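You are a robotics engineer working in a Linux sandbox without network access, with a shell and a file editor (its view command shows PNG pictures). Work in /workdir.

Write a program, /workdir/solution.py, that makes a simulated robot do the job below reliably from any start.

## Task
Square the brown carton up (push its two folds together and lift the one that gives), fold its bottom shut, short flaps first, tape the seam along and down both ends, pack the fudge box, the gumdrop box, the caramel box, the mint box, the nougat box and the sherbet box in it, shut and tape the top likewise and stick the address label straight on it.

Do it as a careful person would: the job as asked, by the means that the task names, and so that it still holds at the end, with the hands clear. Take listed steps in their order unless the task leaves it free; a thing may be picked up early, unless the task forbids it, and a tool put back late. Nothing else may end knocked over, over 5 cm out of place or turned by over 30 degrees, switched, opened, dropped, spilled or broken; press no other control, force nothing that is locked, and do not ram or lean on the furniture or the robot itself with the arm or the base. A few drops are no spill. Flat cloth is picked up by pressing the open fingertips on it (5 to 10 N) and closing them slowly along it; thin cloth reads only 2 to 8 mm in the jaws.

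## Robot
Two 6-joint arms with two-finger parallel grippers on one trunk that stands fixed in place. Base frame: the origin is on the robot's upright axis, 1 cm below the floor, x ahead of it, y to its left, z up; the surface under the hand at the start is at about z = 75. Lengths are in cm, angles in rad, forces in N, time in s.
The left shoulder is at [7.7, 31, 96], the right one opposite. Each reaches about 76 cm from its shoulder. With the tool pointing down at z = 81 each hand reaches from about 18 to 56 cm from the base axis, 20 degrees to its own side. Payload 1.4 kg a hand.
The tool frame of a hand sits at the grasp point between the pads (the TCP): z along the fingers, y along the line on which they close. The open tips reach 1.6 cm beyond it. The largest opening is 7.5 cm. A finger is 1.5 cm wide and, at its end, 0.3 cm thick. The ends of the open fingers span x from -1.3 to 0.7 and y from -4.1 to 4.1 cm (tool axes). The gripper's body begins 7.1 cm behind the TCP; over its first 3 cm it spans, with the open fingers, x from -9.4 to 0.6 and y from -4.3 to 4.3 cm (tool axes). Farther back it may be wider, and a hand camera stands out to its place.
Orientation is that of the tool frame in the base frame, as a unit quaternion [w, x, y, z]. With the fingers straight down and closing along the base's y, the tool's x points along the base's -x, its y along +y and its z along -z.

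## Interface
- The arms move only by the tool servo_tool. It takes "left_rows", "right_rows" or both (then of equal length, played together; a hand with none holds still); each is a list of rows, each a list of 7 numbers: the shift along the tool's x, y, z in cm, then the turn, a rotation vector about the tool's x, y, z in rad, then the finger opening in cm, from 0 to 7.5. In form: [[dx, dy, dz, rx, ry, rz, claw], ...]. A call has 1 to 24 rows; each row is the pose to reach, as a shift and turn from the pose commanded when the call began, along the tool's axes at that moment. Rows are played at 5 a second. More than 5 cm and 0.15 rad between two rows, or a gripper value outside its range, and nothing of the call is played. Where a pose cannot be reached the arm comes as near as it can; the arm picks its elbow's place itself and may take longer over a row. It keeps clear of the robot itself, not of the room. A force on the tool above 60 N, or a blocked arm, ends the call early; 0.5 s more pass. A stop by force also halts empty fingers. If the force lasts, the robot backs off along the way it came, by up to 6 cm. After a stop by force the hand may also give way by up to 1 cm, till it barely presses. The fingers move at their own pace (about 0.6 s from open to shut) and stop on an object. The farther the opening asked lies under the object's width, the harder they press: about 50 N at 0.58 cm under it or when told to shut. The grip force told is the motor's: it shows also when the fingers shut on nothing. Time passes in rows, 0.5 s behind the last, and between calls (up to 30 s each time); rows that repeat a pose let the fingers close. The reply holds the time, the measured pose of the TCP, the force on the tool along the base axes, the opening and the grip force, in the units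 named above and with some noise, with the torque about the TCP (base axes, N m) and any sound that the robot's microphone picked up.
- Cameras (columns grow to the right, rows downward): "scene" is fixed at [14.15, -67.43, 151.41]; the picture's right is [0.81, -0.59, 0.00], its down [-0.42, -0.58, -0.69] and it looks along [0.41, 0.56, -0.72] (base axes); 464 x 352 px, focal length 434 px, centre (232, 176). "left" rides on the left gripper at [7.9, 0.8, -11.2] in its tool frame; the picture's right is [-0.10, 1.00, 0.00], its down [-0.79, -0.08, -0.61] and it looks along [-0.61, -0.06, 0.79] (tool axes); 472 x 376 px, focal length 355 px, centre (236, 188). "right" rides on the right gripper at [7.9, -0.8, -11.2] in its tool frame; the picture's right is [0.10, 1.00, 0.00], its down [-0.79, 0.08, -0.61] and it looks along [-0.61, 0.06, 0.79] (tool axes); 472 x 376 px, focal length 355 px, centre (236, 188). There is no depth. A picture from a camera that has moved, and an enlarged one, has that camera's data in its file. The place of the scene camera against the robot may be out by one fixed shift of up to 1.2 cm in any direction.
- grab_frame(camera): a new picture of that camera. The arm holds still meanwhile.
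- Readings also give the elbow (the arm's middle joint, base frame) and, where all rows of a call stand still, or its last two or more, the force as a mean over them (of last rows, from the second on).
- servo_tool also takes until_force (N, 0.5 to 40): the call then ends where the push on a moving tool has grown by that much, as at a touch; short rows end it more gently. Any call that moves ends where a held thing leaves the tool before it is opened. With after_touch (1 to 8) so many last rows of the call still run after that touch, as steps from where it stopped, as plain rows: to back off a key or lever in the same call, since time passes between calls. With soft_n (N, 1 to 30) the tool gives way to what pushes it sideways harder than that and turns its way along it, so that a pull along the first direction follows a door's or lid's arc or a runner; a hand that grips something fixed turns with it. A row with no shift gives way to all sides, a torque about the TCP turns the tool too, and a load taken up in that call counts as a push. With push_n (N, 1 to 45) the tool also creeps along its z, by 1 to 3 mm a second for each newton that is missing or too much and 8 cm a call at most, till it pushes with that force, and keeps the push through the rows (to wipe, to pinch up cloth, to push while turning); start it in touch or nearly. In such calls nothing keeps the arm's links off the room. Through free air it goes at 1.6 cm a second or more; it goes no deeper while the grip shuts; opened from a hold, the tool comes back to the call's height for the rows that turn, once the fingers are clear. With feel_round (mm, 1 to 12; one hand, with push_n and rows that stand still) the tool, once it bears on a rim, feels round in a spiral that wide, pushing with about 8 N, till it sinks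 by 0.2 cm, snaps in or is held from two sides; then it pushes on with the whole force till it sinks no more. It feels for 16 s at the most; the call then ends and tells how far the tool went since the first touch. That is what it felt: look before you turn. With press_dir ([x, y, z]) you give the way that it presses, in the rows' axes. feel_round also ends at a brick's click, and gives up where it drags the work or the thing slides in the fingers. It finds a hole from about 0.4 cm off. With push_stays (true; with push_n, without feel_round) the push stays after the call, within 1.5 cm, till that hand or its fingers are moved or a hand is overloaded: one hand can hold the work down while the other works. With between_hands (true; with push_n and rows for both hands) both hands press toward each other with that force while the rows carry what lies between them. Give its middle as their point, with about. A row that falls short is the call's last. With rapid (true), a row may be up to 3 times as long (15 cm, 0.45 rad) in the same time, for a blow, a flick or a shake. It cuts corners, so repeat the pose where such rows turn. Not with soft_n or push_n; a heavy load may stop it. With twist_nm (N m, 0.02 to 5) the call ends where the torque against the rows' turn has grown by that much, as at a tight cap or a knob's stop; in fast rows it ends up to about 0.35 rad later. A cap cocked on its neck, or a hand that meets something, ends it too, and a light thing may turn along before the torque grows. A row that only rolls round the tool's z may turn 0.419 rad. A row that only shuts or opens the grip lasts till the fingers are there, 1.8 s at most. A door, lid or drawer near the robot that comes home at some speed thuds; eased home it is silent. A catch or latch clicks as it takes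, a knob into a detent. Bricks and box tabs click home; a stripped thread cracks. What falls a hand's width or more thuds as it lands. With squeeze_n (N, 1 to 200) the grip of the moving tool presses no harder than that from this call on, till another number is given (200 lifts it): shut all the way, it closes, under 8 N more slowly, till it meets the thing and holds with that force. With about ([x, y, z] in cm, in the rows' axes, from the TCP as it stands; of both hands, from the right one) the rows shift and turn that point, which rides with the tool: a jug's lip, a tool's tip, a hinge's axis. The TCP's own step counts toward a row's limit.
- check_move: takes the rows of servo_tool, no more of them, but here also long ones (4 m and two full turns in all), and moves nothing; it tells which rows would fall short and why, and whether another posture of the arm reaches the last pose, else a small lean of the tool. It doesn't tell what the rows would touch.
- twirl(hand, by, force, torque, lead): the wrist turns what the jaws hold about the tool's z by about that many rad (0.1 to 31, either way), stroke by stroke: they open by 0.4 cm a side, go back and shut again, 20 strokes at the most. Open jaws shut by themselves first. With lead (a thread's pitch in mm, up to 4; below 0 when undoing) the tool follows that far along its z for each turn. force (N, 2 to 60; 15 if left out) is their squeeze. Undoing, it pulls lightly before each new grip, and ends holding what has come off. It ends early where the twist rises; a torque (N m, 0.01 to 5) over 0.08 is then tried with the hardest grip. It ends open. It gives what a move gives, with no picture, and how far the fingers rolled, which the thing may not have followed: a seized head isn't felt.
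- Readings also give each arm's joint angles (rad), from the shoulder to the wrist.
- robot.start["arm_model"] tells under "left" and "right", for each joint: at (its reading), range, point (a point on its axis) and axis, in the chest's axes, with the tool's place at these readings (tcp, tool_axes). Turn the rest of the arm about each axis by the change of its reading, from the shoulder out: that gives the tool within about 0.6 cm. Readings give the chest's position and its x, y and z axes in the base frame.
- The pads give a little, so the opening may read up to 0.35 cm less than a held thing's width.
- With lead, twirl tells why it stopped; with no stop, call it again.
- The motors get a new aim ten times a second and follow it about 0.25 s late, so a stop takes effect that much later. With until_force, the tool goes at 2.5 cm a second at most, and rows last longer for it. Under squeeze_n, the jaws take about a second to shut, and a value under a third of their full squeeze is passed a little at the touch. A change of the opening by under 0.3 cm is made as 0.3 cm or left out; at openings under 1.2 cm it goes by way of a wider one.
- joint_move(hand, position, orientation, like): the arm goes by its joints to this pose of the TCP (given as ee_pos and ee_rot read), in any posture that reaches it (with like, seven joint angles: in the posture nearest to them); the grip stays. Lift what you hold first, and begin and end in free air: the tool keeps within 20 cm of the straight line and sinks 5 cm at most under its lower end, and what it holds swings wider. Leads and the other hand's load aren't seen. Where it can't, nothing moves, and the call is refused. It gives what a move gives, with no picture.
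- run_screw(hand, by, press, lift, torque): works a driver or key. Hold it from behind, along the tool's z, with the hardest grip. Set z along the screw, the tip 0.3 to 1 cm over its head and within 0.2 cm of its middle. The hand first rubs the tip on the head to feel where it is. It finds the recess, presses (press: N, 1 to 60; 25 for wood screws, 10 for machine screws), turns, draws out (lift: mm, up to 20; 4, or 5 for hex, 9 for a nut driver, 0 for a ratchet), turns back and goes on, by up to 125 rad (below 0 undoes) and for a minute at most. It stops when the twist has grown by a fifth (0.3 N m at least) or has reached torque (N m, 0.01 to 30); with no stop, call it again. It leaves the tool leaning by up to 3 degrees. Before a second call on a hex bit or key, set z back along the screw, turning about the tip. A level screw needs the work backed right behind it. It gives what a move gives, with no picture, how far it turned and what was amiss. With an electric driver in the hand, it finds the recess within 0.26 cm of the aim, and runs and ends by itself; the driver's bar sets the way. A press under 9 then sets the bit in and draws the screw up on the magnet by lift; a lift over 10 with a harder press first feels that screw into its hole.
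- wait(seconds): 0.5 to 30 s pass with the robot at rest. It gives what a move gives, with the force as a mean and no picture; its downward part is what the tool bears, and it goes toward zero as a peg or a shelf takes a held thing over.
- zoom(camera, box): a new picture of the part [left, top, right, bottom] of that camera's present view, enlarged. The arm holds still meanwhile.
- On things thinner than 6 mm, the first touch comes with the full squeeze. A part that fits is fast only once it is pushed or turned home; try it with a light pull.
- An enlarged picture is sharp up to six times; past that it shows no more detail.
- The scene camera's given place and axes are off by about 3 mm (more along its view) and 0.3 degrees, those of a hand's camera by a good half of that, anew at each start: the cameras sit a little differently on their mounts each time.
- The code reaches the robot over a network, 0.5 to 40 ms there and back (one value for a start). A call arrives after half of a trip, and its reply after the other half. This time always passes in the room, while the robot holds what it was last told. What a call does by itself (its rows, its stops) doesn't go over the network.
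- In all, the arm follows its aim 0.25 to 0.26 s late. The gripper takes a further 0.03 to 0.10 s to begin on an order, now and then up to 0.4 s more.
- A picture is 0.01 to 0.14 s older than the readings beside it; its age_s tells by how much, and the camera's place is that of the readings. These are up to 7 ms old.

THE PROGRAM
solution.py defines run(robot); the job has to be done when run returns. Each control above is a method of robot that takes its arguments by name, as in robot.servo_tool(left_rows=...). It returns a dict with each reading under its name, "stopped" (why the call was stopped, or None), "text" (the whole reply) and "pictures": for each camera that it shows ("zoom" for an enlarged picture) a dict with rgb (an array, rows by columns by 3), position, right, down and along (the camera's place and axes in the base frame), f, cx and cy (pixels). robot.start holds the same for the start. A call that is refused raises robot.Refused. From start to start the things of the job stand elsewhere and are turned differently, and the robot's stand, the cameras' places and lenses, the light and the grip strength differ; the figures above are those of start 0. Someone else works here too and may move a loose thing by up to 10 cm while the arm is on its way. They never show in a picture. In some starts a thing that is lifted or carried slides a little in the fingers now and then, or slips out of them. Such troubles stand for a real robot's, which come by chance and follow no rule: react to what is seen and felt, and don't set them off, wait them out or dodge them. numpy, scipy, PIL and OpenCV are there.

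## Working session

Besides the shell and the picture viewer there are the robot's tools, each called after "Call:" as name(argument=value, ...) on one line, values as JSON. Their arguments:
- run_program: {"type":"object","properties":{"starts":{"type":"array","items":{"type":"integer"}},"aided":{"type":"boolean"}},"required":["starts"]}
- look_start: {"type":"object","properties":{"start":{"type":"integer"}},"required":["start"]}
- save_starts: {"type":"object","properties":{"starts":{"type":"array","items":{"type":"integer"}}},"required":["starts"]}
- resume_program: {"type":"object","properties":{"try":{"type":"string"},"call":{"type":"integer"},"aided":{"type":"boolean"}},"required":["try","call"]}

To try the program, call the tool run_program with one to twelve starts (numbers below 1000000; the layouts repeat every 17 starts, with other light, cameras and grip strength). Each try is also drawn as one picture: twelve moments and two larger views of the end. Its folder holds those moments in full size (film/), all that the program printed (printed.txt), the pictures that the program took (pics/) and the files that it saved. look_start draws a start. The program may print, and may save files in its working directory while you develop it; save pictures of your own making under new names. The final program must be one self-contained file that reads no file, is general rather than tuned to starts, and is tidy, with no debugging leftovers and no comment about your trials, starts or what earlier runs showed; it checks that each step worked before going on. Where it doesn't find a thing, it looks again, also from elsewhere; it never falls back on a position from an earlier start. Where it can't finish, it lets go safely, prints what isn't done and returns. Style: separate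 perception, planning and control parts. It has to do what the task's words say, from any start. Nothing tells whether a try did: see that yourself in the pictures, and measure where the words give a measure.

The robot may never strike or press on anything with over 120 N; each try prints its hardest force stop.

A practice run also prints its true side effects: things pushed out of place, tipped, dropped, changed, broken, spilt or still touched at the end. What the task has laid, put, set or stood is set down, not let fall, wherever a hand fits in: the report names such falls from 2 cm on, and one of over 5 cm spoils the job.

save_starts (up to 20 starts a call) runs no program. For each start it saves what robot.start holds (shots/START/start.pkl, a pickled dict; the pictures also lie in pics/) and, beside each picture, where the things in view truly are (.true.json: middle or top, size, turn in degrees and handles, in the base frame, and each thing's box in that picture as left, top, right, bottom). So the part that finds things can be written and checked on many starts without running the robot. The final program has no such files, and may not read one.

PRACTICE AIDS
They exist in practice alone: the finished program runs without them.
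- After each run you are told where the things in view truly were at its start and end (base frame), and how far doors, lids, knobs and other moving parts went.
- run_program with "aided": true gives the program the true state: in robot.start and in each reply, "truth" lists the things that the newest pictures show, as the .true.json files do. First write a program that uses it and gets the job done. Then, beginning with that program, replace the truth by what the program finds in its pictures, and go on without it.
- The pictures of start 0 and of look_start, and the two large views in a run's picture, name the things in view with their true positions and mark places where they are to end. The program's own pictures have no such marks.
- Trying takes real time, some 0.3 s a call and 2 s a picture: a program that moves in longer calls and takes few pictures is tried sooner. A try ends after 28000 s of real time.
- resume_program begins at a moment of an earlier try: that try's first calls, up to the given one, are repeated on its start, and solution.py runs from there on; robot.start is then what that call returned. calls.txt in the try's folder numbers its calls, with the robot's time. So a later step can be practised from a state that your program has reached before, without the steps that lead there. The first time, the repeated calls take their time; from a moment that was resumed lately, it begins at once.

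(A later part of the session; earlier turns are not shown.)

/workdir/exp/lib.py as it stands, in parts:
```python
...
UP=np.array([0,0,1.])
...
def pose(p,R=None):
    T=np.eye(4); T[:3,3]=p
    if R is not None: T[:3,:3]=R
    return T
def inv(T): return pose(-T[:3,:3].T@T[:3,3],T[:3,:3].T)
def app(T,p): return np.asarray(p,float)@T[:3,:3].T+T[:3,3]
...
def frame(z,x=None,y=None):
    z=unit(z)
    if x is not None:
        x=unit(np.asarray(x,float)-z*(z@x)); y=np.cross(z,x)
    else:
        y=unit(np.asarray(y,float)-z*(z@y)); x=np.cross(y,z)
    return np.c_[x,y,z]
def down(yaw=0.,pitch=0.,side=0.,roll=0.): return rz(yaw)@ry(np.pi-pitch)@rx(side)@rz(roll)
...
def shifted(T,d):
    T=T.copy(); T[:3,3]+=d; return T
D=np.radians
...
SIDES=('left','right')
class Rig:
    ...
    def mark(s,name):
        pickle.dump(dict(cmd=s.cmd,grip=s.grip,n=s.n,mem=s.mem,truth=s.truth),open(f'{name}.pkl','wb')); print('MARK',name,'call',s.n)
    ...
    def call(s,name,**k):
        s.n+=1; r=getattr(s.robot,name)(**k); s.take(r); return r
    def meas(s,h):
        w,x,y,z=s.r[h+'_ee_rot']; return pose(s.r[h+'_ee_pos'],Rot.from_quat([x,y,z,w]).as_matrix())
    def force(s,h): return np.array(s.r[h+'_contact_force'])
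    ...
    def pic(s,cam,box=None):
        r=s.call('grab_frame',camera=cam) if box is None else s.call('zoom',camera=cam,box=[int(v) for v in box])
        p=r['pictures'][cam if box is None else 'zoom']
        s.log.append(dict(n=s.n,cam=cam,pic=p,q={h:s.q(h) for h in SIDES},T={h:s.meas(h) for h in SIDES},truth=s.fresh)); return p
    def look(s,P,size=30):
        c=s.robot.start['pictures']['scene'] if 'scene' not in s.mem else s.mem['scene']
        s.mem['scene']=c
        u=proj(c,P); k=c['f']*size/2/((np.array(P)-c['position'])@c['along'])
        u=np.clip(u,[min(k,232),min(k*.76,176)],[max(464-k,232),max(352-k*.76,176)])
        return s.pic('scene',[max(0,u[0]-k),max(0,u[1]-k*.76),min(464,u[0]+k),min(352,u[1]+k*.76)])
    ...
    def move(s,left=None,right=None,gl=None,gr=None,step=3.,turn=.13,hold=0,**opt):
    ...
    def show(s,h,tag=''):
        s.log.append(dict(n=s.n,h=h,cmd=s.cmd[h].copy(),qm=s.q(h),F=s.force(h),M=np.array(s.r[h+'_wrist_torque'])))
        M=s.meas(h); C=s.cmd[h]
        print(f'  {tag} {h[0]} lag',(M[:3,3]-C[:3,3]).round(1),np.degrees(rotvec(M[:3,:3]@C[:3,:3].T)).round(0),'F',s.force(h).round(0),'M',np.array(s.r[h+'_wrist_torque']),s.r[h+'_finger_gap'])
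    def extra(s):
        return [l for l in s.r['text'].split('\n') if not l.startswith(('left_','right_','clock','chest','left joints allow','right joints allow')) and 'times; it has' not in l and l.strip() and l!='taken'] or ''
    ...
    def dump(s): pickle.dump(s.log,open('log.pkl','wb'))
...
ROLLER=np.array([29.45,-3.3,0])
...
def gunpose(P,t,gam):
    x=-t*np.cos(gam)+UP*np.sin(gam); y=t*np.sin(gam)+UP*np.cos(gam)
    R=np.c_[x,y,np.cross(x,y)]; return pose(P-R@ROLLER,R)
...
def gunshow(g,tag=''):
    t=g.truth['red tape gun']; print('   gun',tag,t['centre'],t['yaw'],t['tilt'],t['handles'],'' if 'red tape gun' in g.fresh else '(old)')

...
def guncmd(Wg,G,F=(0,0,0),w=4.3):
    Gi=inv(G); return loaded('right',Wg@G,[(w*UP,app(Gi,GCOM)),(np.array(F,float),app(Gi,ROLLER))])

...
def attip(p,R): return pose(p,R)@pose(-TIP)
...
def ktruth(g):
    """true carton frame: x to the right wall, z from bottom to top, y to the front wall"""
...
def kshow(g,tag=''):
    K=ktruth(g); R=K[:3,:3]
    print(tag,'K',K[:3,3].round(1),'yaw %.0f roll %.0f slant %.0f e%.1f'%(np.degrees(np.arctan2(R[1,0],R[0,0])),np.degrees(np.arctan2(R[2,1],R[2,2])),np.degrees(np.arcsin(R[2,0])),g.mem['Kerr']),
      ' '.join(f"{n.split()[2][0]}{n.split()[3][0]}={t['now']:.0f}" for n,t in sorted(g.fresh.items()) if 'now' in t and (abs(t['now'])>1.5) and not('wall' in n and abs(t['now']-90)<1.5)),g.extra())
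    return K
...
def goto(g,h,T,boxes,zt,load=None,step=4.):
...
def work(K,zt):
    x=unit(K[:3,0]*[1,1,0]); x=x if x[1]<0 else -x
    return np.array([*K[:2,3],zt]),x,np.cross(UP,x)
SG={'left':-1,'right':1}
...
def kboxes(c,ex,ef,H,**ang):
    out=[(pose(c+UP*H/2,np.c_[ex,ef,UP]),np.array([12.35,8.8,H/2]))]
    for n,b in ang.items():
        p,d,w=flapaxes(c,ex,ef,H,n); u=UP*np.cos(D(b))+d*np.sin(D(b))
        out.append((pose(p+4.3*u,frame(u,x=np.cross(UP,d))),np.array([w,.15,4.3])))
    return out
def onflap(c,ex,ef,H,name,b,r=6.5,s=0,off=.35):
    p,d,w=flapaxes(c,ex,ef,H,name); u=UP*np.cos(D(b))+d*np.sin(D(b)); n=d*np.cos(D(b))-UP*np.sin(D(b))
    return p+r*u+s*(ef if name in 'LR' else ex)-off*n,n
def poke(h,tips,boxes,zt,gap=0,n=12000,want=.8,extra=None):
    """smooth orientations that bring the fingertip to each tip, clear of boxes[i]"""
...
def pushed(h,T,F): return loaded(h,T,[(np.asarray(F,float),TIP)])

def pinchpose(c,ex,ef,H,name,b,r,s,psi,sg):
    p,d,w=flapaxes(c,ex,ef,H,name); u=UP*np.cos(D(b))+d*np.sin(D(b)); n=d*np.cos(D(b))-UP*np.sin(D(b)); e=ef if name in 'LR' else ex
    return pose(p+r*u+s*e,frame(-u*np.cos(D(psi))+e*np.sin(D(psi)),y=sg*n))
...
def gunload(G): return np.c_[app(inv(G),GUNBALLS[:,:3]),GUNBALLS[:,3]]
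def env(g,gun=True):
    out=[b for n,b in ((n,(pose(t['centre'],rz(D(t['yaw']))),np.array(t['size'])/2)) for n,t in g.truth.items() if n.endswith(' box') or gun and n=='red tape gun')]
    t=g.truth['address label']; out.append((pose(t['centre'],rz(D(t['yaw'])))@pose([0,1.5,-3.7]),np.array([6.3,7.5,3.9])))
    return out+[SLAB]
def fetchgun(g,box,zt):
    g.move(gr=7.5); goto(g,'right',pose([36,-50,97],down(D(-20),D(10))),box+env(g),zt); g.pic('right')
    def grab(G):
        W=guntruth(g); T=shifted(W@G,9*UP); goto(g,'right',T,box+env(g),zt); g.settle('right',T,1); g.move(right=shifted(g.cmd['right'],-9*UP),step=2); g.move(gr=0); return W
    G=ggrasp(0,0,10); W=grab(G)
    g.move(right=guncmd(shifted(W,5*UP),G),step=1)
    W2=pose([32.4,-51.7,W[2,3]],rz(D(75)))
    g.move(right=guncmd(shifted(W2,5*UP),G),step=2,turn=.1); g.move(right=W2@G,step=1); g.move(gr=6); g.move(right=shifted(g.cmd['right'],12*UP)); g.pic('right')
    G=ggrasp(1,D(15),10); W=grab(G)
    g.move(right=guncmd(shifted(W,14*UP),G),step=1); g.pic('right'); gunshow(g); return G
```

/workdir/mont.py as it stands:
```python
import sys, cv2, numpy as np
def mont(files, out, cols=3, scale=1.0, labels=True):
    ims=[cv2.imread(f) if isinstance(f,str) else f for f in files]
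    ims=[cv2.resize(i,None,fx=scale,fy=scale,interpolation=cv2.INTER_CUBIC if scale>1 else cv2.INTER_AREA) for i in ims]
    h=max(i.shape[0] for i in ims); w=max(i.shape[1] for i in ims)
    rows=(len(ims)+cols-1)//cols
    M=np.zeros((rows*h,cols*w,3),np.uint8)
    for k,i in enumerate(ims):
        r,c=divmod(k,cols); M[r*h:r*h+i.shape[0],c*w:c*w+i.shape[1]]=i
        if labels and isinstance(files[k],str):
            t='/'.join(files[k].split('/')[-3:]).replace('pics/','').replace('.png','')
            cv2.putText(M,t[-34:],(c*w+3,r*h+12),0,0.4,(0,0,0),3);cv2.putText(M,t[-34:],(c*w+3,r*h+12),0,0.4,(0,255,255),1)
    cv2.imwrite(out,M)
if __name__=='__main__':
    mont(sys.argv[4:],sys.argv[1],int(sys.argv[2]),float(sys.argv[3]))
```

Call:
resume_program(try="028_start13", call=107, aided=true)

```text
start 13: the program ran to its end; ended at 245 s after 42 calls; force stops 0; side effects: parcel back bottom is still touched; parcel gun is still touched; picture: runs/029_start13/film.png
truly, at the start (base frame, cm): brown carton middle [40.6, -4.5, 73.3], turned -95.0 degrees; fudge box middle [58.2, 24.9, 74.7], turned 73.0 degrees; brown carton inside top [36.2, -4.1, 81.9], turned -95.0 degrees; gumdrop box middle [30.4, 27.7, 74.4], turned 48.0 degrees; caramel box middle [35.7, 16.3, 74.6], turned -63.0 degrees; mint box middle [46.1, 28.1, 74.2], turned 93.0 degrees; nougat box middle [65.1, 12.2, 74.4], turned 136.0 degrees; sherbet box middle [58.8, -7.6, 74.5], turned -169.0 degrees; address label middle [55.5, -41.4, 80.6], turned -95.0 degrees; brown carton left bottom flap middle [32.0, -0.2, 74.0], turned to 0.0 degrees (shut 90.0, open 0.0); brown carton left wall middle [40.9, -1.0, 74.0], turned to 2.0 degrees (shut 90.0, open 0.0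); brown carton front bottom flap middle [31.3, -3.7, 73.3], turned to 0.0 degrees (shut 90.0, open 0.0); brown carton back bottom flap middle [29.8, -20.6, 74.2], turned to 0.0 degrees (shut 90.0, open 0.0); brown carton left top flap middle [49.9, -1.7, 74.0], turned to 0.0 degrees (shut 90.0, open 0.0); brown carton right bottom flap middle [29.9, -24.1, 73.6], turned to -0.0 degrees (shut 90.0, open 0.0); brown carton back wall middle [39.2, -21.4, 74.2], turned to 178.0 degrees (shut 90.0, open 0.0)
truly, at the end (base frame, cm): brown carton middle [34.8, -10.0, 86.7], turned -41.0 degrees; gumdrop box middle [30.4, 27.7, 74.4], turned 48.0 degrees; nougat box middle [65.1, 12.2, 74.4], turned 136.0 degrees; sherbet box middle [58.8, -7.6, 74.5], turned -169.0 degrees; address label middle [59.9, -27.1, 80.6], turned -145.0 degrees; brown carton left bottom flap middle [34.6, 1.4, 91.2], turned to 92.9 degrees (shut 90.0, open 0.0); red tape gun middle [59.6, -20.4, 102.0], turned 135.0 degrees; brown carton back bottom flap middle [43.7, -0.5, 91.8], turned to 90.4 degrees (shut 90.0, open 0.0); brown carton front bottom flap middle [34.8, -9.9, 96.1], turned to 1.4 degrees (shut 90.0, open 0.0); brown carton back wall middle [46.5, 2.8, 86.7], turned to 91.9 degrees (shut 90.0, open 0.0); brown carton right bottom flap middle [46.7, -8.7, 91.1], turned to 93.8 degrees (shut 90.0, open 0.0); brown carton left top flap middle [31.4, 4.3, 77.7], turned to 0.1 degrees (shut 90.0, open 0.0); brown carton front top flap middle [34.7, -10.1, 77.4], turned to -2.0 degrees (shut 90.0, open 0.0); brown carton right wall middle [49.9, -11.6, 86.7], turned to 88.1 degrees (shut 90.0, open 0.0); brown carton right top flap middle [49.9, -11.6, 77.7], turned to -0.1 degrees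 (shut 90.0, open 0.0); label feeder middle [61.4, -29.3, 76.8], turned -145.0 degrees
truly, parts that move: brown carton left bottom flap turns from 90 (shut) to 0 (open) degrees: 0 at the start, 0 to 155.5 on the way, 92.9 at the end; brown carton left wall turns from 90 (shut) to 0 (open) degrees: 2 at the start, 2 to 90.3 on the way, 88.1 at the end; brown carton front bottom flap turns from 90 (shut) to 0 (open) degrees: 0 at the start, -1.5 to 14.6 on the way, 1.4 at the end; brown carton back bottom flap turns from 90 (shut) to 0 (open) degrees: 0 at the start, -2.7 to 90.4 on the way, 90.4 at the end; brown carton left top flap turns from 90 (shut) to 0 (open) degrees: 0 at the start, 0 to 0.1 on the way, 0.1 at the end; brown carton right bottom flap turns from 90 (shut) to 0 (open) degrees: -0 at the start, -0 to 157.2 on the way, 93.8 at the end; brown carton back wall turns from 90 (shut) to 0 (open) degrees: 178 at the start, 89.7 to 178 on the way, 91.9 at the end; brown carton right wall turns from 90 (shut) to 0 (open) degrees: 87.7 at the start, 87.6 to 90.3 on the way, 88.1 at the end
poke right m [0.34 0.54 0.71 0.76 0.86] d [0.5 0.9 1.  0.9 0.8] z [ 0.73  0.56 -0.39] [ 0.51  0.38 -0.77]
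pinch K [37.8 -7.6 86.7] yaw -61 roll -180 slant 0 e0.3 bw=92 lb=93 lw=88 rb=94 rw=88 
20 K [38.8 -7.3 87.1] yaw -60 roll 178 slant -0 e0.3 bb=3 bw=92 fb=4 lb=93 lw=88 rb=94 rw=88 
45 K [40.5 -6.5 86.8] yaw -57 roll -180 slant -0 e0.3 bb=3 bw=92 fb=4 lb=93 lw=88 rb=94 rw=88 
70 K [41.2 -6.  86.8] yaw -56 roll -180 slant -0 e0.3 bb=4 bw=92 fb=5 lb=93 lw=88 rb=94 rw=88 
90 K [42.  -5.4 86.8] yaw -56 roll -180 slant -1 e0.3 bb=5 bw=92 fb=12 ft=-9 lb=93 lw=88 rb=94 rw=88 
F40 K [41.6 -4.9 86.7] yaw -54 roll -180 slant -0 e0.1 bb=42 fb=12 ft=-9 lb=93 rb=94 
open K [41.2 -4.6 86.7] yaw -49 roll -180 slant -0 e0.3 bb=20 bw=92 fb=12 ft=-7 lb=93 lw=88 rb=94 rw=88 
50 K [40.5 -3.9 86.7] yaw -41 roll -180 slant 0 e0.3 bb=40 bw=92 fb=12 lb=93 lw=88 rb=94 rw=88 
65 K [40.5 -3.9 86.7] yaw -42 roll -180 slant 0 e0.3 bb=61 bw=92 fb=15 lb=93 lw=88 rb=94 rw=88 
80 K [40.5 -3.8 86.7] yaw -42 roll -180 slant 0 e0.3 bb=75 bw=92 fb=14 lb=93 lw=88 rb=94 rw=88 
   l lag [ 6.2 -5.2  7.2] [-14. -16.  -0.] F [-0.  1. 16.] M [-0.01 -0.42 -0.05] 7.49
hold K [40.7 -3.5 86.7] yaw -41 roll -180 slant 0 e0.2 bb=90 bw=92 fb=12 ft=-3 lb=93 lw=88 rb=94 rw=88 
alone K [40.6 -3.6 86.7] yaw -41 roll 180 slant -0 e0.3 bb=90 bw=92 ft=-2 lb=93 lw=88 rb=94 rw=88 
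MARK m1 call 125
   gun  [36.3, -35.2, 89.0] 75.0 1 [[35.5, -44.7, 89.0]] 
 K [40.6 -3.6 86.7] yaw -41 roll 180 slant -0 e0.3 bb=90 bw=92 ft=-2 lb=93 lw=88 rb=94 rw=88 
   gun  [59.6, -20.4, 102.0] 135.0 91 [[59.5, -20.5, 111.5]] 
MARK m2 call 149
```

```bash
cd /workdir
sed -i 's/guncmd(shifted(W,5\*UP),G),step=1)/guncmd(shifted(W,10*UP),G),step=1)/; s/guncmd(shifted(W2,5\*UP),G),step=2,turn=.1)/guncmd(shifted(W2,10*UP),G),step=2,turn=.1)/' exp/lib.py
cat > exp/e14.py <<'E'
def run(robot):
    g=Rig(robot,'/workdir/runs/028_start13/m1.pkl'); zt=73.1; H=18.75
    c,ex,ef=work(g.mem['K'],zt); k=(c,ex,ef,H); box=env(g)+kboxes(*k,N=0,F=0)
    g.move(**{h:shifted(g.cmd[h],5*UP+2*SG[h]*ex) for h in SIDES},gl=4)
    goto(g,'right',pose([30,-35,99],down(0,D(30))),box,zt)
    for n,psi,s,sg in (('N',55,-9,1),('F',45,-7,-1)):
        F=lambda b:pinchpose(*k,n,b,7.6,s,psi,sg)
        goto(g,'left',F(0)@pose([0,0,-5]),box,zt); g.move(left=F(0)); g.move(gl=0); g.pic('scene'); kshow(g,'pinch')
        for b in (6,12,20,35,52): g.move(left=F(b),step=1,turn=.08); kshow(g,b); g.show('left')
        g.call('wait',seconds=3); g.move(left=F(28),step=1); g.move(gl=4); g.move(left=F(28)@pose([0,0,-5]))
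        g.pic('scene'); c,ex,ef=work(kshow(g,'off'),zt); k=(c,ex,ef,H); box=env(g)+kboxes(*k,N=28,F=28*(n=='F'))
    g.move(gl=0); g.mark('m1')
    bs=[10,35,55,72,90]; path={}
    for h,n in (('left','F'),('right','N')):
        C=[onflap(*k,n,b,6.8,SG[h]*max(0,b-55)/12) for b in bs]
        path[h]=poke(h,[p for p,_ in C],[kboxes(*k,N=max(b,28),F=max(b,28)) for b in bs],zt)
        path[h]=[pushed(h,T,m*f) for T,(_,m),f in zip(path[h],C,(0,1,4,5,7))]
    for h in SIDES[::-1]: goto(g,h,path[h][0],box,zt)
    for i in range(1,5): g.move(**{h:path[h][i] for h in SIDES},step=1); kshow(g,bs[i])
    g.call('wait',seconds=6)
    g.move(**{h:[path[h][3],path[h][2],path[h][1]] for h in SIDES},step=1.5); g.pic('scene'); c,ex,ef=work(kshow(g,'rest'),zt); k=(c,ex,ef,H); box=env(g)+kboxes(*k,N=50,F=50)
    goto(g,'right',pose([30,-35,99],down(0,D(30))),box,zt)
    hold=attip(c+(H+.35)*UP-7*ex,frame(ex*np.sin(D(30))-UP*np.cos(D(30)),y=ef))
    g.move(left=shifted(g.cmd['left'],4*UP),gl=7.5); goto(g,'left',shifted(hold,7*UP),box,zt)
    g.move(left=[shifted(hold,4*UP),pushed('left',shifted(hold,2*UP),-8*UP),pushed('left',hold,-16*UP)],step=1); g.show('left'); g.look(c+20*UP,50); kshow(g,'hold')
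    g.mark('m2')
    box=kboxes(*k); G=fetchgun(g,box,zt); g.mem['G']=G; g.mem['hold']=hold
    g.pic('scene'); c,ex,ef=work(kshow(g),zt)
    goto(g,'right',guncmd(gunpose(c+18*ex+15*UP,-ex,D(-100)),G),box+env(g,False),zt,gunload(G),step=3); g.look(c+12*ex+20*UP,50); gunshow(g)
    g.mark('m3'); g.dump()
E
./mk exp/e14.py
```

```text
(no output)
```

Call:
resume_program(try="028_start13", call=107, aided=true)

```text
start 13: the program ran to its end; ended at 291 s after 69 calls; force stops 0; side effects: parcel back bottom is still touched; parcel front bottom is still touched; parcel gun is still touched; picture: runs/030_start13/film.png
truly, at the start (base frame, cm): brown carton middle [40.6, -4.5, 73.3], turned -95.0 degrees; fudge box middle [58.2, 24.9, 74.7], turned 73.0 degrees; brown carton inside top [36.2, -4.1, 81.9], turned -95.0 degrees; gumdrop box middle [30.4, 27.7, 74.4], turned 48.0 degrees; caramel box middle [35.7, 16.3, 74.6], turned -63.0 degrees; mint box middle [46.1, 28.1, 74.2], turned 93.0 degrees; nougat box middle [65.1, 12.2, 74.4], turned 136.0 degrees; sherbet box middle [58.8, -7.6, 74.5], turned -169.0 degrees; address label middle [55.5, -41.4, 80.6], turned -95.0 degrees; brown carton left bottom flap middle [32.0, -0.2, 74.0], turned to 0.0 degrees (shut 90.0, open 0.0); brown carton left wall middle [40.9, -1.0, 74.0], turned to 2.0 degrees (shut 90.0, open 0.0); brown carton front bottom flap middle [31.3, -3.7, 73.3], turned to 0.0 degrees (shut 90.0, open 0.0); brown carton back bottom flap middle [29.8, -20.6, 74.2], turned to 0.0 degrees (shut 90.0, open 0.0); brown carton left top flap middle [49.9, -1.7, 74.0], turned to 0.0 degrees (shut 90.0, open 0.0); brown carton right bottom flap middle [29.9, -24.1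, 73.6], turned to -0.0 degrees (shut 90.0, open 0.0); brown carton back wall middle [39.2, -21.4, 74.2], turned to 178.0 degrees (shut 90.0, open 0.0)
truly, at the end (base frame, cm): brown carton middle [30.5, -12.5, 86.7], turned -61.0 degrees; fudge box middle [58.2, 24.9, 74.7], turned 73.0 degrees; brown carton inside top [38.1, -8.4, 91.2], turned -61.0 degrees; gumdrop box middle [30.4, 27.7, 74.4], turned 48.0 degrees; nougat box middle [65.1, 12.2, 74.4], turned 136.0 degrees; sherbet box middle [58.8, -7.6, 74.5], turned -169.0 degrees; address label middle [55.5, -41.4, 80.6], turned -95.0 degrees; brown carton left bottom flap middle [34.3, -1.5, 91.2], turned to 92.8 degrees (shut 90.0, open 0.0); brown carton left wall middle [32.3, 2.3, 86.7], turned to 89.6 degrees (shut 90.0, open 0.0); red tape gun middle [50.2, -30.9, 101.3], turned 117.0 degrees; brown carton front bottom flap middle [34.3, -10.5, 92.0], turned to 86.7 degrees (shut 90.0, open 0.0); brown carton back bottom flap middle [42.0, -6.3, 91.8], turned to 90.5 degrees (shut 90.0, open 0.0); brown carton back wall middle [45.8, -4.3, 86.7], turned to 90.4 degrees (shut 90.0, open 0.0); brown carton right bottom flap middle [41.9, -15.3, 91.1], turned to 93.6 degrees (shut 90.0, open 0.0); brown carton front top flap middle [30.5, -12.5, 77.4], turned to 0.5 degrees (shut 90.0, open 0.0); brown carton right wall middle [44.0, -19.1, 86.7], turned to 89.6 degrees (shut 90.0, open 0.0)
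truly, parts that move: brown carton left bottom flap turns from 90 (shut) to 0 (open) degrees: 0 at the start, 0 to 93 on the way, 92.8 at the end; brown carton left wall turns from 90 (shut) to 0 (open) degrees: 2 at the start, 2 to 92.1 on the way, 89.6 at the end; brown carton front bottom flap turns from 90 (shut) to 0 (open) degrees: 0 at the start, 0 to 90.4 on the way, 86.7 at the end; brown carton back bottom flap turns from 90 (shut) to 0 (open) degrees: 0 at the start, -2.7 to 90.5 on the way, 90.5 at the end; brown carton left top flap turns from 90 (shut) to 0 (open) degrees: 0 at the start, 0 to 0.1 on the way, 0.1 at the end; brown carton right bottom flap turns from 90 (shut) to 0 (open) degrees: -0 at the start, -0 to 93.8 on the way, 93.6 at the end; brown carton back wall turns from 90 (shut) to 0 (open) degrees: 178 at the start, 87.8 to 178 on the way, 90.4 at the end; brown carton right wall turns from 90 (shut) to 0 (open) degrees: 88.6 at the start, 87.7 to 92.2 on the way, 89.6 at the end
8 slant 1 e0.2 bb=-3 fb=32 lb=93 rb=94 
   l lag [ 0.4 -0.1  0.4] [ 0. -3. -0.] F [-3.  1.  1.] M [ 0.38 -0.2   0.07] 0.25
52 K [38.  -7.7 87.3] yaw -61 roll 177 slant 1 e0.2 bb=-3 fb=47 lb=93 rb=94 
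   l lag [ 0.6 -0.1  0.6] [ 0. -3.  1.] F [-0. -0.  2.] M [ 0.38 -0.2   0.05] 0.25
off K [37.4 -7.8 86.7] yaw -62 roll 180 slant -0 e0.1 bb=-3 fb=24 lb=93 rb=94 
pinch K [37.3 -7.9 86.7] yaw -61 roll 180 slant -0 e0.2 fb=24 lb=93 rb=94 
6 K [37.3 -8.  86.8] yaw -61 roll 180 slant 0 e0.3 bb=4 bw=92 fb=24 lb=93 lw=88 rb=94 rw=88 
   l lag [0.2 0.1 0.6] [-0. -0. -0.] F [ 2. -1.  4.] M [ 0.34  0.31 -0.11] 0.25
12 K [37.4 -8.  86.8] yaw -61 roll 180 slant 0 e0.3 bb=10 bw=92 fb=24 lb=93 lw=88 rb=94 rw=88 
   l lag [0.2 0.1 0.6] [-0. -0.  0.] F [ 2. -0.  6.] M [ 0.45  0.39 -0.09] 0.25
20 K [37.3 -8.  86.8] yaw -61 roll 180 slant 0 e0.3 bb=18 bw=92 fb=24 lb=93 lw=88 rb=94 rw=88 
   l lag [0.2 0.1 0.7] [-0. -0.  0.] F [ 1. -0.  4.] M [ 0.33  0.4  -0.06] 0.25
35 K [37.5 -7.9 86.8] yaw -61 roll 180 slant 0 e0.3 bb=33 bt=2 bw=92 fb=24 lb=93 lw=88 rb=94 rw=88 
   l lag [0.2 0.1 0.8] [ 0. -0.  0.] F [-0. -1.  6.] M [0.55 0.63 0.06] 0.29
52 K [37.2 -8.4 87.2] yaw -63 roll -178 slant 1 e0.3 bb=45 bw=92 fb=25 lb=93 lw=88 rb=94 rw=88 
   l lag [-0.2 -0.5  1.7] [-1.  0. -2.] F [-1.  1. 11.] M [ 0.55  1.91 -0.34] 0.32
off K [37.7 -8.2 86.7] yaw -61 roll 180 slant -0 e0.3 bb=23 bt=2 bw=92 fb=24 lb=93 lw=88 rb=94 rw=88 
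MARK m1 call 138
poke left m [0.4  0.38 0.35 0.39 0.45] d [2.6 0.7 0.8 0.8 0.8] z [-0.04 -0.77 -0.64] [ 0.02 -0.38 -0.92]
poke right m [0.7  0.75 0.82 0.9  0.98] d [2.8 0.8 1.1 1.1 0.9] z [ 0.44  0.25 -0.86] [ 0.44  0.25 -0.86]
35 K [37.6 -8.3 86.7] yaw -61 roll -180 slant 0 e0.3 bb=30 bw=92 fb=31 lb=93 lw=88 rb=94 rw=88 
55 K [37.6 -8.3 86.7] yaw -61 roll -180 slant 0 e0.3 bb=54 bw=92 fb=50 lb=93 lw=88 rb=94 rw=88 
72 K [38.  -8.2 86.7] yaw -61 roll -180 slant -0 e0.1 bb=71 bt=3 fb=64 lb=93 rb=94 
90 K [38.  -8.1 86.7] yaw -60 roll -180 slant -0 e0.3 bb=90 bt=3 bw=88 fb=90 lb=93 lw=92 rb=94 rw=92 
rest K [37.9 -8.5 86.7] yaw -61 roll 180 slant -0 e0.1 bb=52 fb=52 lb=93 rb=94 
   l lag [ 3.2 -4.2  5.6] [-12. -10.  -1.] F [-1.  1. 18.] M [-0.02 -0.15  0.  ] 7.42
hold K [38.  -8.4 86.7] yaw -61 roll 180 slant -0 e0.1 bb=90 fb=86 lb=93 rb=94 
MARK m2 call 152
   gun  [34.7, -35.9, 88.9] 74.0 1 [[33.8, -45.3, 88.9]] 
 K [38.1 -8.4 86.7] yaw -61 roll -180 slant 0 e0.1 bb=90 fb=87 lb=93 rb=94 
   gun  [50.1, -30.9, 101.3] 117.0 90 [[50.1, -30.9, 110.9]] 
MARK m3 call 176
```

```bash
cd /workdir
cat > exp/e15.py <<'E'
def run(robot):
    g=Rig(robot,'/workdir/runs/030_start13/m3.pkl'); zt=73.1; H=18.75; G=g.mem['G']
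    c,ex,ef=work(g.mem['K'],zt); seen=set(g.truth)
    def rep(tag):
        W=g.meas('right')@inv(G); P=app(W,ROLLER)-c; R=W[:3,:3]; K=ktruth(g)
        print(tag,'s f z',np.array([P@ex,P@ef,P[2]]).round(1),'tilt %.1f gam %.1f'%(np.degrees(R[2,2]),np.degrees(np.arctan2(R[2,0],R[2,1]))),'F',(np.c_[ex,ef,UP].T@g.force('right')).round(0),'K',(K[:3,3]-c).round(1),g.extra(),[t for n,t in g.fresh.items() if n not in seen and 'carton' not in n]); seen.update(g.fresh)
    def go(s,z,gam,Fx=0,Fz=0,tag='',step=1):
        g.move(right=guncmd(gunpose(c+s*ex+(H+z)*UP,-ex,D(gam)),G,Fx*ex+Fz*UP),step=step,turn=.08); rep(tag or (s,z,gam))
    go(15,-6,-110); go(13.6,-6,-110); go(13.6,-6,-110,-3); go(13.6,-6,-110,-6); g.look(c+12*ex+15*UP,25)
    go(13.6,-4,-110,-6,1); go(13.6,-1,-110,-6,1); g.look(c+12*ex+15*UP,25)
    go(13.3,1,-110,-4,-4); go(12,1.5,-100,-1,-8); g.look(c+12*ex+17*UP,25)
    go(8,1.5,-90,-1,-10); go(3,1.5,-80,-1,-10); g.look(c+8*ex+17*UP,35)
    g.mark('m4'); g.dump()
E
./mk exp/e15.py
```

```text
(no output)
```

Call:
resume_program(try="030_start13", call=176, aided=true)

```text
start 13: the program ran to its end; ended at 305 s after 14 calls; force stops 0; side effects: parcel back bottom is still touched; parcel front bottom is still touched; parcel gun is still touched; parcel gun does not stay where it was left; picture: runs/031_start13/film.png
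truly, at the start (base frame, cm): brown carton middle [40.6, -4.5, 73.3], turned -95.0 degrees; fudge box middle [58.2, 24.9, 74.7], turned 73.0 degrees; brown carton inside top [36.2, -4.1, 81.9], turned -95.0 degrees; gumdrop box middle [30.4, 27.7, 74.4], turned 48.0 degrees; caramel box middle [35.7, 16.3, 74.6], turned -63.0 degrees; mint box middle [46.1, 28.1, 74.2], turned 93.0 degrees; nougat box middle [65.1, 12.2, 74.4], turned 136.0 degrees; sherbet box middle [58.8, -7.6, 74.5], turned -169.0 degrees; address label middle [55.5, -41.4, 80.6], turned -95.0 degrees; brown carton left bottom flap middle [32.0, -0.2, 74.0], turned to 0.0 degrees (shut 90.0, open 0.0); brown carton left wall middle [40.9, -1.0, 74.0], turned to 2.0 degrees (shut 90.0, open 0.0); brown carton front bottom flap middle [31.3, -3.7, 73.3], turned to 0.0 degrees (shut 90.0, open 0.0); brown carton back bottom flap middle [29.8, -20.6, 74.2], turned to 0.0 degrees (shut 90.0, open 0.0); brown carton left top flap middle [49.9, -1.7, 74.0], turned to 0.0 degrees (shut 90.0, open 0.0); brown carton right bottom flap middle [29.9, -24.1, 73.6], turned to -0.0 degrees (shut 90.0, open 0.0); brown carton back wall middle [39.2, -21.4, 74.2], turned to 178.0 degrees (shut 90.0, open 0.0)
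truly, at the end (base frame, cm): brown carton middle [29.0, -11.5, 87.1], turned -66.0 degrees; fudge box middle [58.2, 24.9, 74.7], turned 73.0 degrees; brown carton inside top [36.9, -7.8, 91.5], turned -66.0 degrees; gumdrop box middle [30.4, 27.7, 74.4], turned 48.0 degrees; sherbet box middle [58.8, -7.6, 74.5], turned -169.0 degrees; address label middle [55.5, -41.4, 80.6], turned -95.0 degrees; brown carton left bottom flap middle [33.6, -0.6, 91.3], turned to 93.3 degrees (shut 90.0, open 0.0); brown carton left wall middle [31.9, 3.2, 86.7], turned to 90.2 degrees (shut 90.0, open 0.0); red tape gun middle [40.7, -20.4, 103.1], turned -93.0 degrees; brown carton front bottom flap middle [32.9, -9.6, 92.3], turned to 87.8 degrees (shut 90.0, open 0.0); brown carton back bottom flap middle [40.8, -5.9, 92.1], turned to 90.5 degrees (shut 90.0, open 0.0); brown carton back wall middle [44.8, -4.3, 87.1], turned to 89.8 degrees (shut 90.0, open 0.0); brown carton right bottom flap middle [40.1, -14.9, 91.7], turned to 93.6 degrees (shut 90.0, open 0.0); brown carton front top flap middle [29.2, -11.7, 77.7], turned to 0.7 degrees (shut 90.0, open 0.0); brown carton right wall middle [42.0, -19.0, 87.5], turned to 90.2 degrees (shut 90.0, open 0.0); brown carton right top flap middle [42.1, -19.2, 78.5], turned to -0.1 degrees (shut 90.0, open 0.0)
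truly, parts that move: brown carton left bottom flap turns from 90 (shut) to 0 (open) degrees: 0 at the start, 0 to 93.3 on the way, 93.3 at the end; brown carton left wall turns from 90 (shut) to 0 (open) degrees: 2 at the start, 2 to 92.1 on the way, 90.2 at the end; brown carton front bottom flap turns from 90 (shut) to 0 (open) degrees: 0 at the start, 0 to 90.4 on the way, 87.8 at the end; brown carton back bottom flap turns from 90 (shut) to 0 (open) degrees: 0 at the start, -2.7 to 90.5 on the way, 90.5 at the end; brown carton left top flap turns from 90 (shut) to 0 (open) degrees: 0 at the start, 0 to 0.1 on the way, 0.1 at the end; brown carton right bottom flap turns from 90 (shut) to 0 (open) degrees: -0 at the start, -0 to 93.8 on the way, 93.6 at the end; brown carton back wall turns from 90 (shut) to 0 (open) degrees: 178 at the start, 87.8 to 178 on the way, 89.8 at the end; brown carton right wall turns from 90 (shut) to 0 (open) degrees: 88.6 at the start, 87.7 to 92.2 on the way, 90.2 at the end
(15, -6, -110) s f z [15.   0.  13.4] tilt -0.1 gam -109.8 F [ 0.  2. -3.] K [ 0.   0.  13.6]  []
(13.6, -6, -110) s f z [13.7 -0.3 12.5] tilt 0.8 gam -110.6 F [ 4.  2. -3.] K [ 0.   0.  13.6]  []
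(13.6, -6, -110) s f z [13.5 -0.3 12.6] tilt 0.7 gam -110.8 F [ 4. -0. -4.] K [ 0.   0.  13.6]  []
(13.6, -6, -110) s f z [13.3 -0.3 12.6] tilt 0.5 gam -111.0 F [ 8.  1. -3.] K [ 0.   0.  13.6]  []
(13.6, -4, -110) s f z [13.2 -0.2 14.5] tilt 0.2 gam -111.0 F [ 7.  1. -5.] K [ 0.   0.  13.6] ['heard: rip'] []
(13.6, -1, -110) s f z [13.2 -0.2 17.3] tilt 0.4 gam -111.2 F [ 4. -0. -6.] K [ 0.   0.  13.6]  []
(13.3, 1, -110) s f z [13.4 -1.1 17.4] tilt 3.0 gam -110.7 F [ 4.  0. -6.] K [ 0.   0.  13.6] ['heard: rip'] []
(12, 1.5, -100) s f z [13.5 -2.6 16. ] tilt 6.9 gam -99.2 F [ 3.  1. -5.] K [ 0.   0.  13.6]  []
(8, 1.5, -90) s f z [13.1 -4.6 15. ] tilt 10.2 gam -83.5 F [ 7.  1. -2.] K [ 0.   0.  13.6]  []
(3, 1.5, -80) s f z [11.3 -6.7 15.7] tilt 11.9 gam -67.7 F [10. -0. -2.] K [-1.2  0.5 14. ] ['heard: snap'] []
MARK m4 call 190
```

```bash
cd /workdir; python3 mont.py tmp/m.png 2 1.3 runs/031_start13/pics/*zoom.png
```

```text
(no output)
```

View /workdir/tmp/m.png

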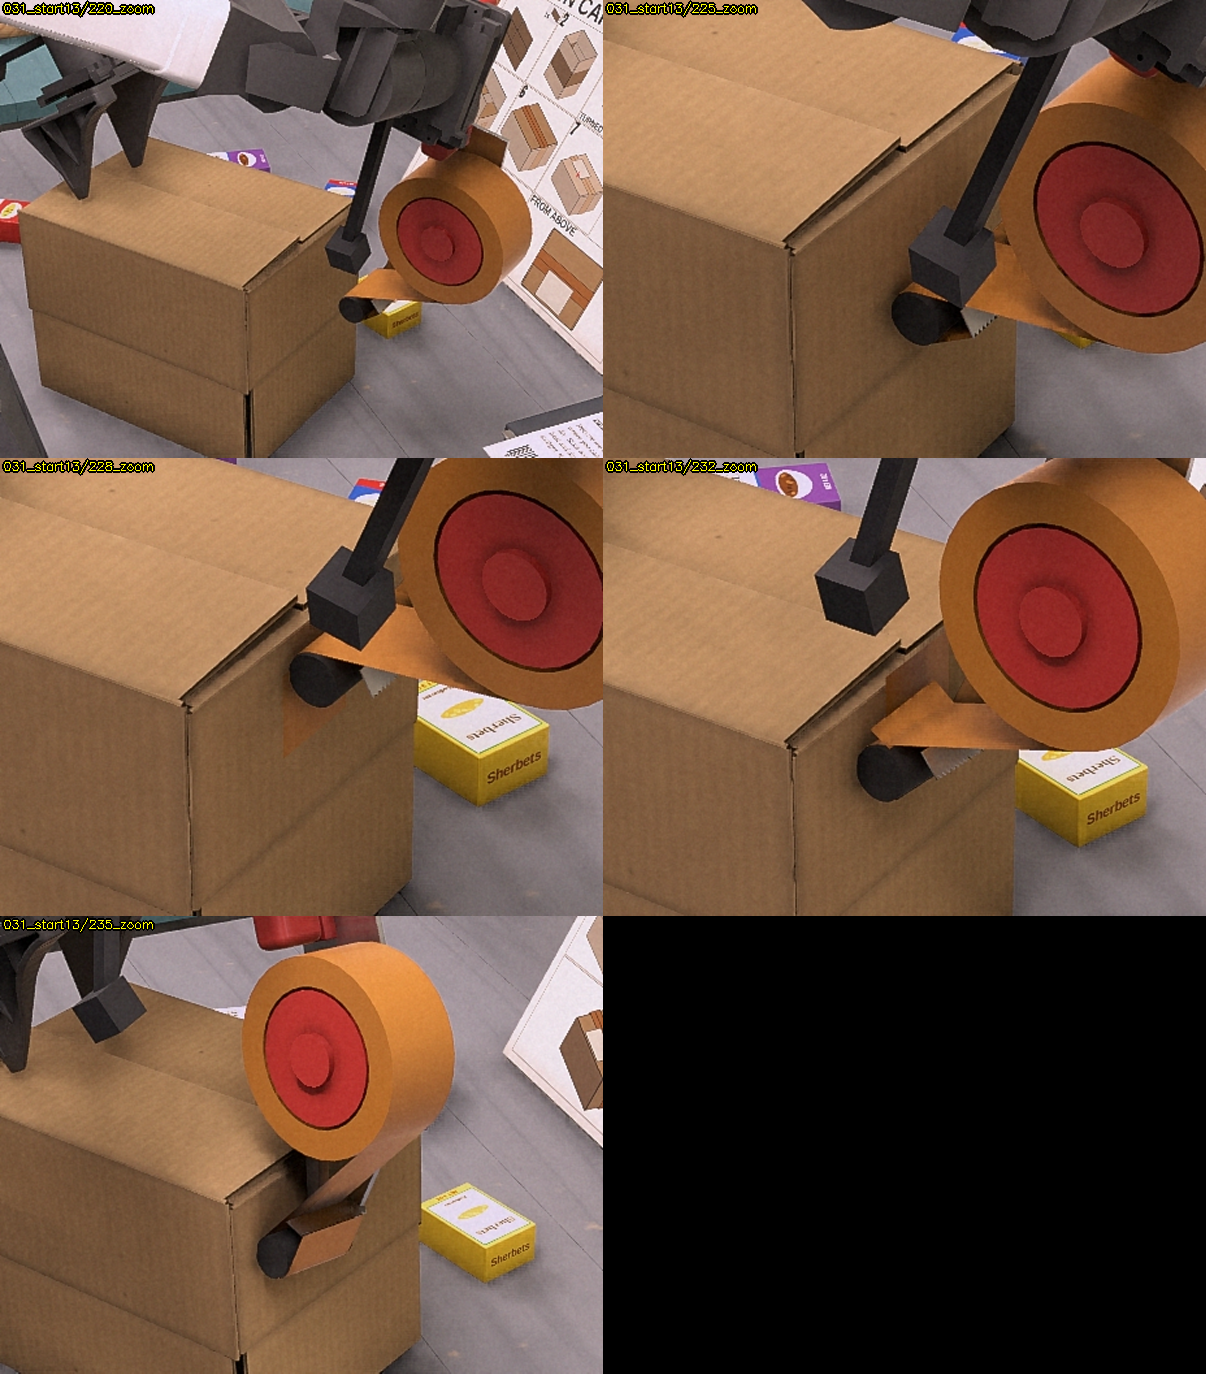

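```bash
cd /workdir
cat > exp/tape.py <<'E'
class Taper:
    def __init__(s,g,zt,H,k=None):
        s.g=g; s.H=H; s.G=g.mem['G']; s.c,s.ex,s.ef=k or g.mem.get('k') or work(g.mem['K'],zt); g.mem['k']=(s.c,s.ex,s.ef); s.seen=set(g.truth)
    def rep(s,tag):
        g=s.g; W=g.meas('right')@inv(s.G); A=np.c_[s.ex,s.ef,UP].T; P=A@(app(W,ROLLER)-s.c)-[0,0,s.H]; R=W[:3,:3]; K=ktruth(g); f=lambda n:g.truth['brown carton '+n]['now']
        e='bottom' if s.H>15 else 'top'
        print(tag,P.round(1),'t%.0f g%.0f'%(np.degrees(R[2,2]),np.degrees(np.arctan2(R[2,0],R[2,1]))),'F',(A@g.force('right')).round(0),'K',(A@(K[:3,3]-s.c)).round(1),'%.0f %.0f'%(f(f'front {e} flap'),f(f'back {e} flap')),g.extra(),[t for n,t in g.fresh.items() if n not in s.seen and 'carton' not in n] or ''); s.seen.update(g.fresh)
    def T(s,x,z,gam,Fx=0,Fz=0): return guncmd(gunpose(s.c+x*s.ex+(s.H+z)*UP,-s.ex,D(gam)),s.G,Fx*s.ex+Fz*UP)
    def go(s,*ways,step=1):
        s.g.move(right=[s.T(*w) for w in ways],step=step,turn=.08); s.rep(ways[-1])
    def look(s,x,z,size=30): s.g.look(s.c+x*s.ex+(s.H+z)*UP,size)
E
cat > exp/e15.py <<'E'
def run(robot):
    g=Rig(robot,'/workdir/runs/030_start13/m3.pkl'); zt=73.1; H=18.75; t=Taper(g,zt,H); go=t.go
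    go((15,-6,-110),(13.6,-6,-110),(13.6,-6,-110,-5))
    go((13.6,-4,-110,-5,3),(13.6,-.5,-110,-5,3))
    go((13.5,1.8,-105,-1,3)); go((11.5,1.8,-100,-3,0)); t.look(12,-1,25)
    go((11.3,1.5,-95,-3,-10)); go((7,1.5,-90,-4,-10)); go((2,1.5,-90,-4,-10)); t.look(8,-1,35)
    g.mark('m4')
    hold=g.mem['hold']; g.move(left=[hold,shifted(hold,5*UP)],step=1.5); t.rep('holder off')
    goto(g,'left',pose([25,32,99],down(0,D(20))),kboxes(t.c,t.ex,t.ef,H)+env(g,False),zt); g.pic('scene')
    go((-4,1.5,-70,-4,-12)); go((-11,1.5,-45,-4,-12)); t.look(0,-1,45)
    g.mark('m5'); g.dump()
E
./mk exp/tape.py exp/e15.py
```

```text
(no output)
```

Call:
resume_program(try="030_start13", call=176, aided=true)

```text
start 13: the program ran to its end; ended at 318 s after 15 calls; force stops 0; side effects: parcel gun is still touched; picture: runs/032_start13/film.png
truly, at the start (base frame, cm): brown carton middle [40.6, -4.5, 73.3], turned -95.0 degrees; fudge box middle [58.2, 24.9, 74.7], turned 73.0 degrees; brown carton inside top [36.2, -4.1, 81.9], turned -95.0 degrees; gumdrop box middle [30.4, 27.7, 74.4], turned 48.0 degrees; caramel box middle [35.7, 16.3, 74.6], turned -63.0 degrees; mint box middle [46.1, 28.1, 74.2], turned 93.0 degrees; nougat box middle [65.1, 12.2, 74.4], turned 136.0 degrees; sherbet box middle [58.8, -7.6, 74.5], turned -169.0 degrees; address label middle [55.5, -41.4, 80.6], turned -95.0 degrees; brown carton left bottom flap middle [32.0, -0.2, 74.0], turned to 0.0 degrees (shut 90.0, open 0.0); brown carton left wall middle [40.9, -1.0, 74.0], turned to 2.0 degrees (shut 90.0, open 0.0); brown carton front bottom flap middle [31.3, -3.7, 73.3], turned to 0.0 degrees (shut 90.0, open 0.0); brown carton back bottom flap middle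 [29.8, -20.6, 74.2], turned to 0.0 degrees (shut 90.0, open 0.0); brown carton left top flap middle [49.9, -1.7, 74.0], turned to 0.0 degrees (shut 90.0, open 0.0); brown carton right bottom flap middle [29.9, -24.1, 73.6], turned to -0.0 degrees (shut 90.0, open 0.0); brown carton back wall middle [39.2, -21.4, 74.2], turned to 178.0 degrees (shut 90.0, open 0.0)
truly, at the end (base frame, cm): brown carton middle [37.4, -21.4, 86.7], turned -53.0 degrees; fudge box middle [58.2, 24.9, 74.7], turned 73.0 degrees; brown carton inside top [44.3, -16.1, 91.2], turned -53.0 degrees; gumdrop box middle [30.4, 27.7, 74.4], turned 48.0 degrees; caramel box middle [35.7, 16.3, 74.6], turned -63.0 degrees; mint box middle [46.1, 28.1, 74.2], turned 93.0 degrees; nougat box middle [65.1, 12.2, 74.4], turned 136.0 degrees; address label middle [55.5, -41.4, 80.6], turned -95.0 degrees; red tape gun middle [28.0, 11.7, 100.6], turned -54.0 degrees; brown carton left wall middle [36.9, -6.5, 86.7], turned to 89.5 degrees (shut 90.0, open 0.0); brown carton left bottom flap middle [39.5, -10.0, 91.2], turned to 93.2 degrees (shut 90.0, open 0.0); brown carton left top flap middle [37.0, -6.6, 77.7], turned to 1.3 degrees (shut 90.0, open 0.0); brown carton back bottom flap middle [47.8, -13.6, 91.8], turned to 90.5 degrees (shut 90.0, open 0.0); brown carton front bottom flap middle [40.8, -18.8, 91.8], turned to 90.4 degrees (shut 90.0, open 0.0); brown carton back wall middle [51.2, -11.0, 86.7], turned to 90.5 degrees (shut 90.0, open 0.0)
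truly, parts that move: brown carton left bottom flap turns from 90 (shut) to 0 (open) degrees: 0 at the start, 0 to 93.2 on the way, 93.2 at the end; brown carton left wall turns from 90 (shut) to 0 (open) degrees: 2 at the start, 2 to 89.6 on the way, 89.5 at the end; brown carton front bottom flap turns from 90 (shut) to 0 (open) degrees: 0 at the start, 0 to 90.5 on the way, 90.4 at the end; brown carton back bottom flap turns from 90 (shut) to 0 (open) degrees: 0 at the start, 0 to 90.5 on the way, 90.5 at the end; brown carton left top flap turns from 90 (shut) to 0 (open) degrees: 0 at the start, 0 to 1.3 on the way, 1.3 at the end; brown carton right bottom flap turns from 90 (shut) to 0 (open) degrees: -0 at the start, -0 to 93.6 on the way, 93.6 at the end; brown carton back wall turns from 90 (shut) to 0 (open) degrees: 178 at the start, 90.5 to 178 on the way, 90.5 at the end; brown carton front top flap turns from 90 (shut) to 0 (open) degrees: 0.5 at the start, -2 to 0.5 on the way, -0.2 at the end
(13.6, -6, -110, -5) [13.4 -0.3 -6.2] t1 g-111 F [ 7.  1. -4.] K [ 0.   0.  13.6] 87 90  
(13.6, -0.5, -110, -5, 3) [13.3  0.2 -0.2] t-1 g-111 F [ 5.  1. -5.] K [ 0.   0.  13.6] 87 90 ['heard: rip'] 
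(13.5, 1.8, -105, -1, 3) [11.9  0.4  2.9] t-2 g-108 F [-2. -2. -6.] K [ 0.   0.  13.6] 87 90  
(11.5, 1.8, -100, -3, 0) [ 7.6 -0.9  2.3] t1 g-106 F [ 3.  2. -3.] K [ 0.   0.  13.6] 87 90  
(11.3, 1.5, -95, -3, -10) [ 7.  -1.5  1.5] t2 g-103 F [1. 1. 8.] K [ 0.   0.4 13.6] 90 90 ['heard: snap, rip'] 
(7, 1.5, -90, -4, -10) [ 2.2 -1.2  1.5] t2 g-98 F [ 2. -1.  6.] K [-0.   0.4 13.6] 90 90 ['heard: rip'] 
(2, 1.5, -90, -4, -10) [-2.4 -0.9  1.6] t1 g-97 F [3. 2. 8.] K [-0.   0.4 13.6] 90 90 ['heard: rip'] 
MARK m4 call 185
holder off [-2.4 -0.9  1.6] t1 g-97 F [1. 1. 7.] K [-0.   0.4 13.6] 90 90  
(-4, 1.5, -70, -4, -12) [-9.6  0.8  1.7] t-2 g-79 F [ 2. -1.  6.] K [-0.   0.1 13.6] 90 90 ['heard: rip, rip'] 
(-11, 1.5, -45, -4, -12) [-19.8  -0.1  -5.2] t3 g-60 F [ 3. -1. -5.] K [ 9.8  1.7 13.6] 90 90 ['heard: snap'] 
MARK m5 call 191
```

```bash
cd /workdir; ls runs/032_start13/pics | tail -8; python3 mont.py tmp/m.png 2 1.3 $(ls runs/032_start13/pics/*zoom.png | tail -3) $(ls runs/032_start13/film/* | tail -1)
```

```text
226_zoom.json
226_zoom.png
230_zoom.json
230_zoom.png
234_scene.json
234_scene.png
237_zoom.json
237_zoom.png
```

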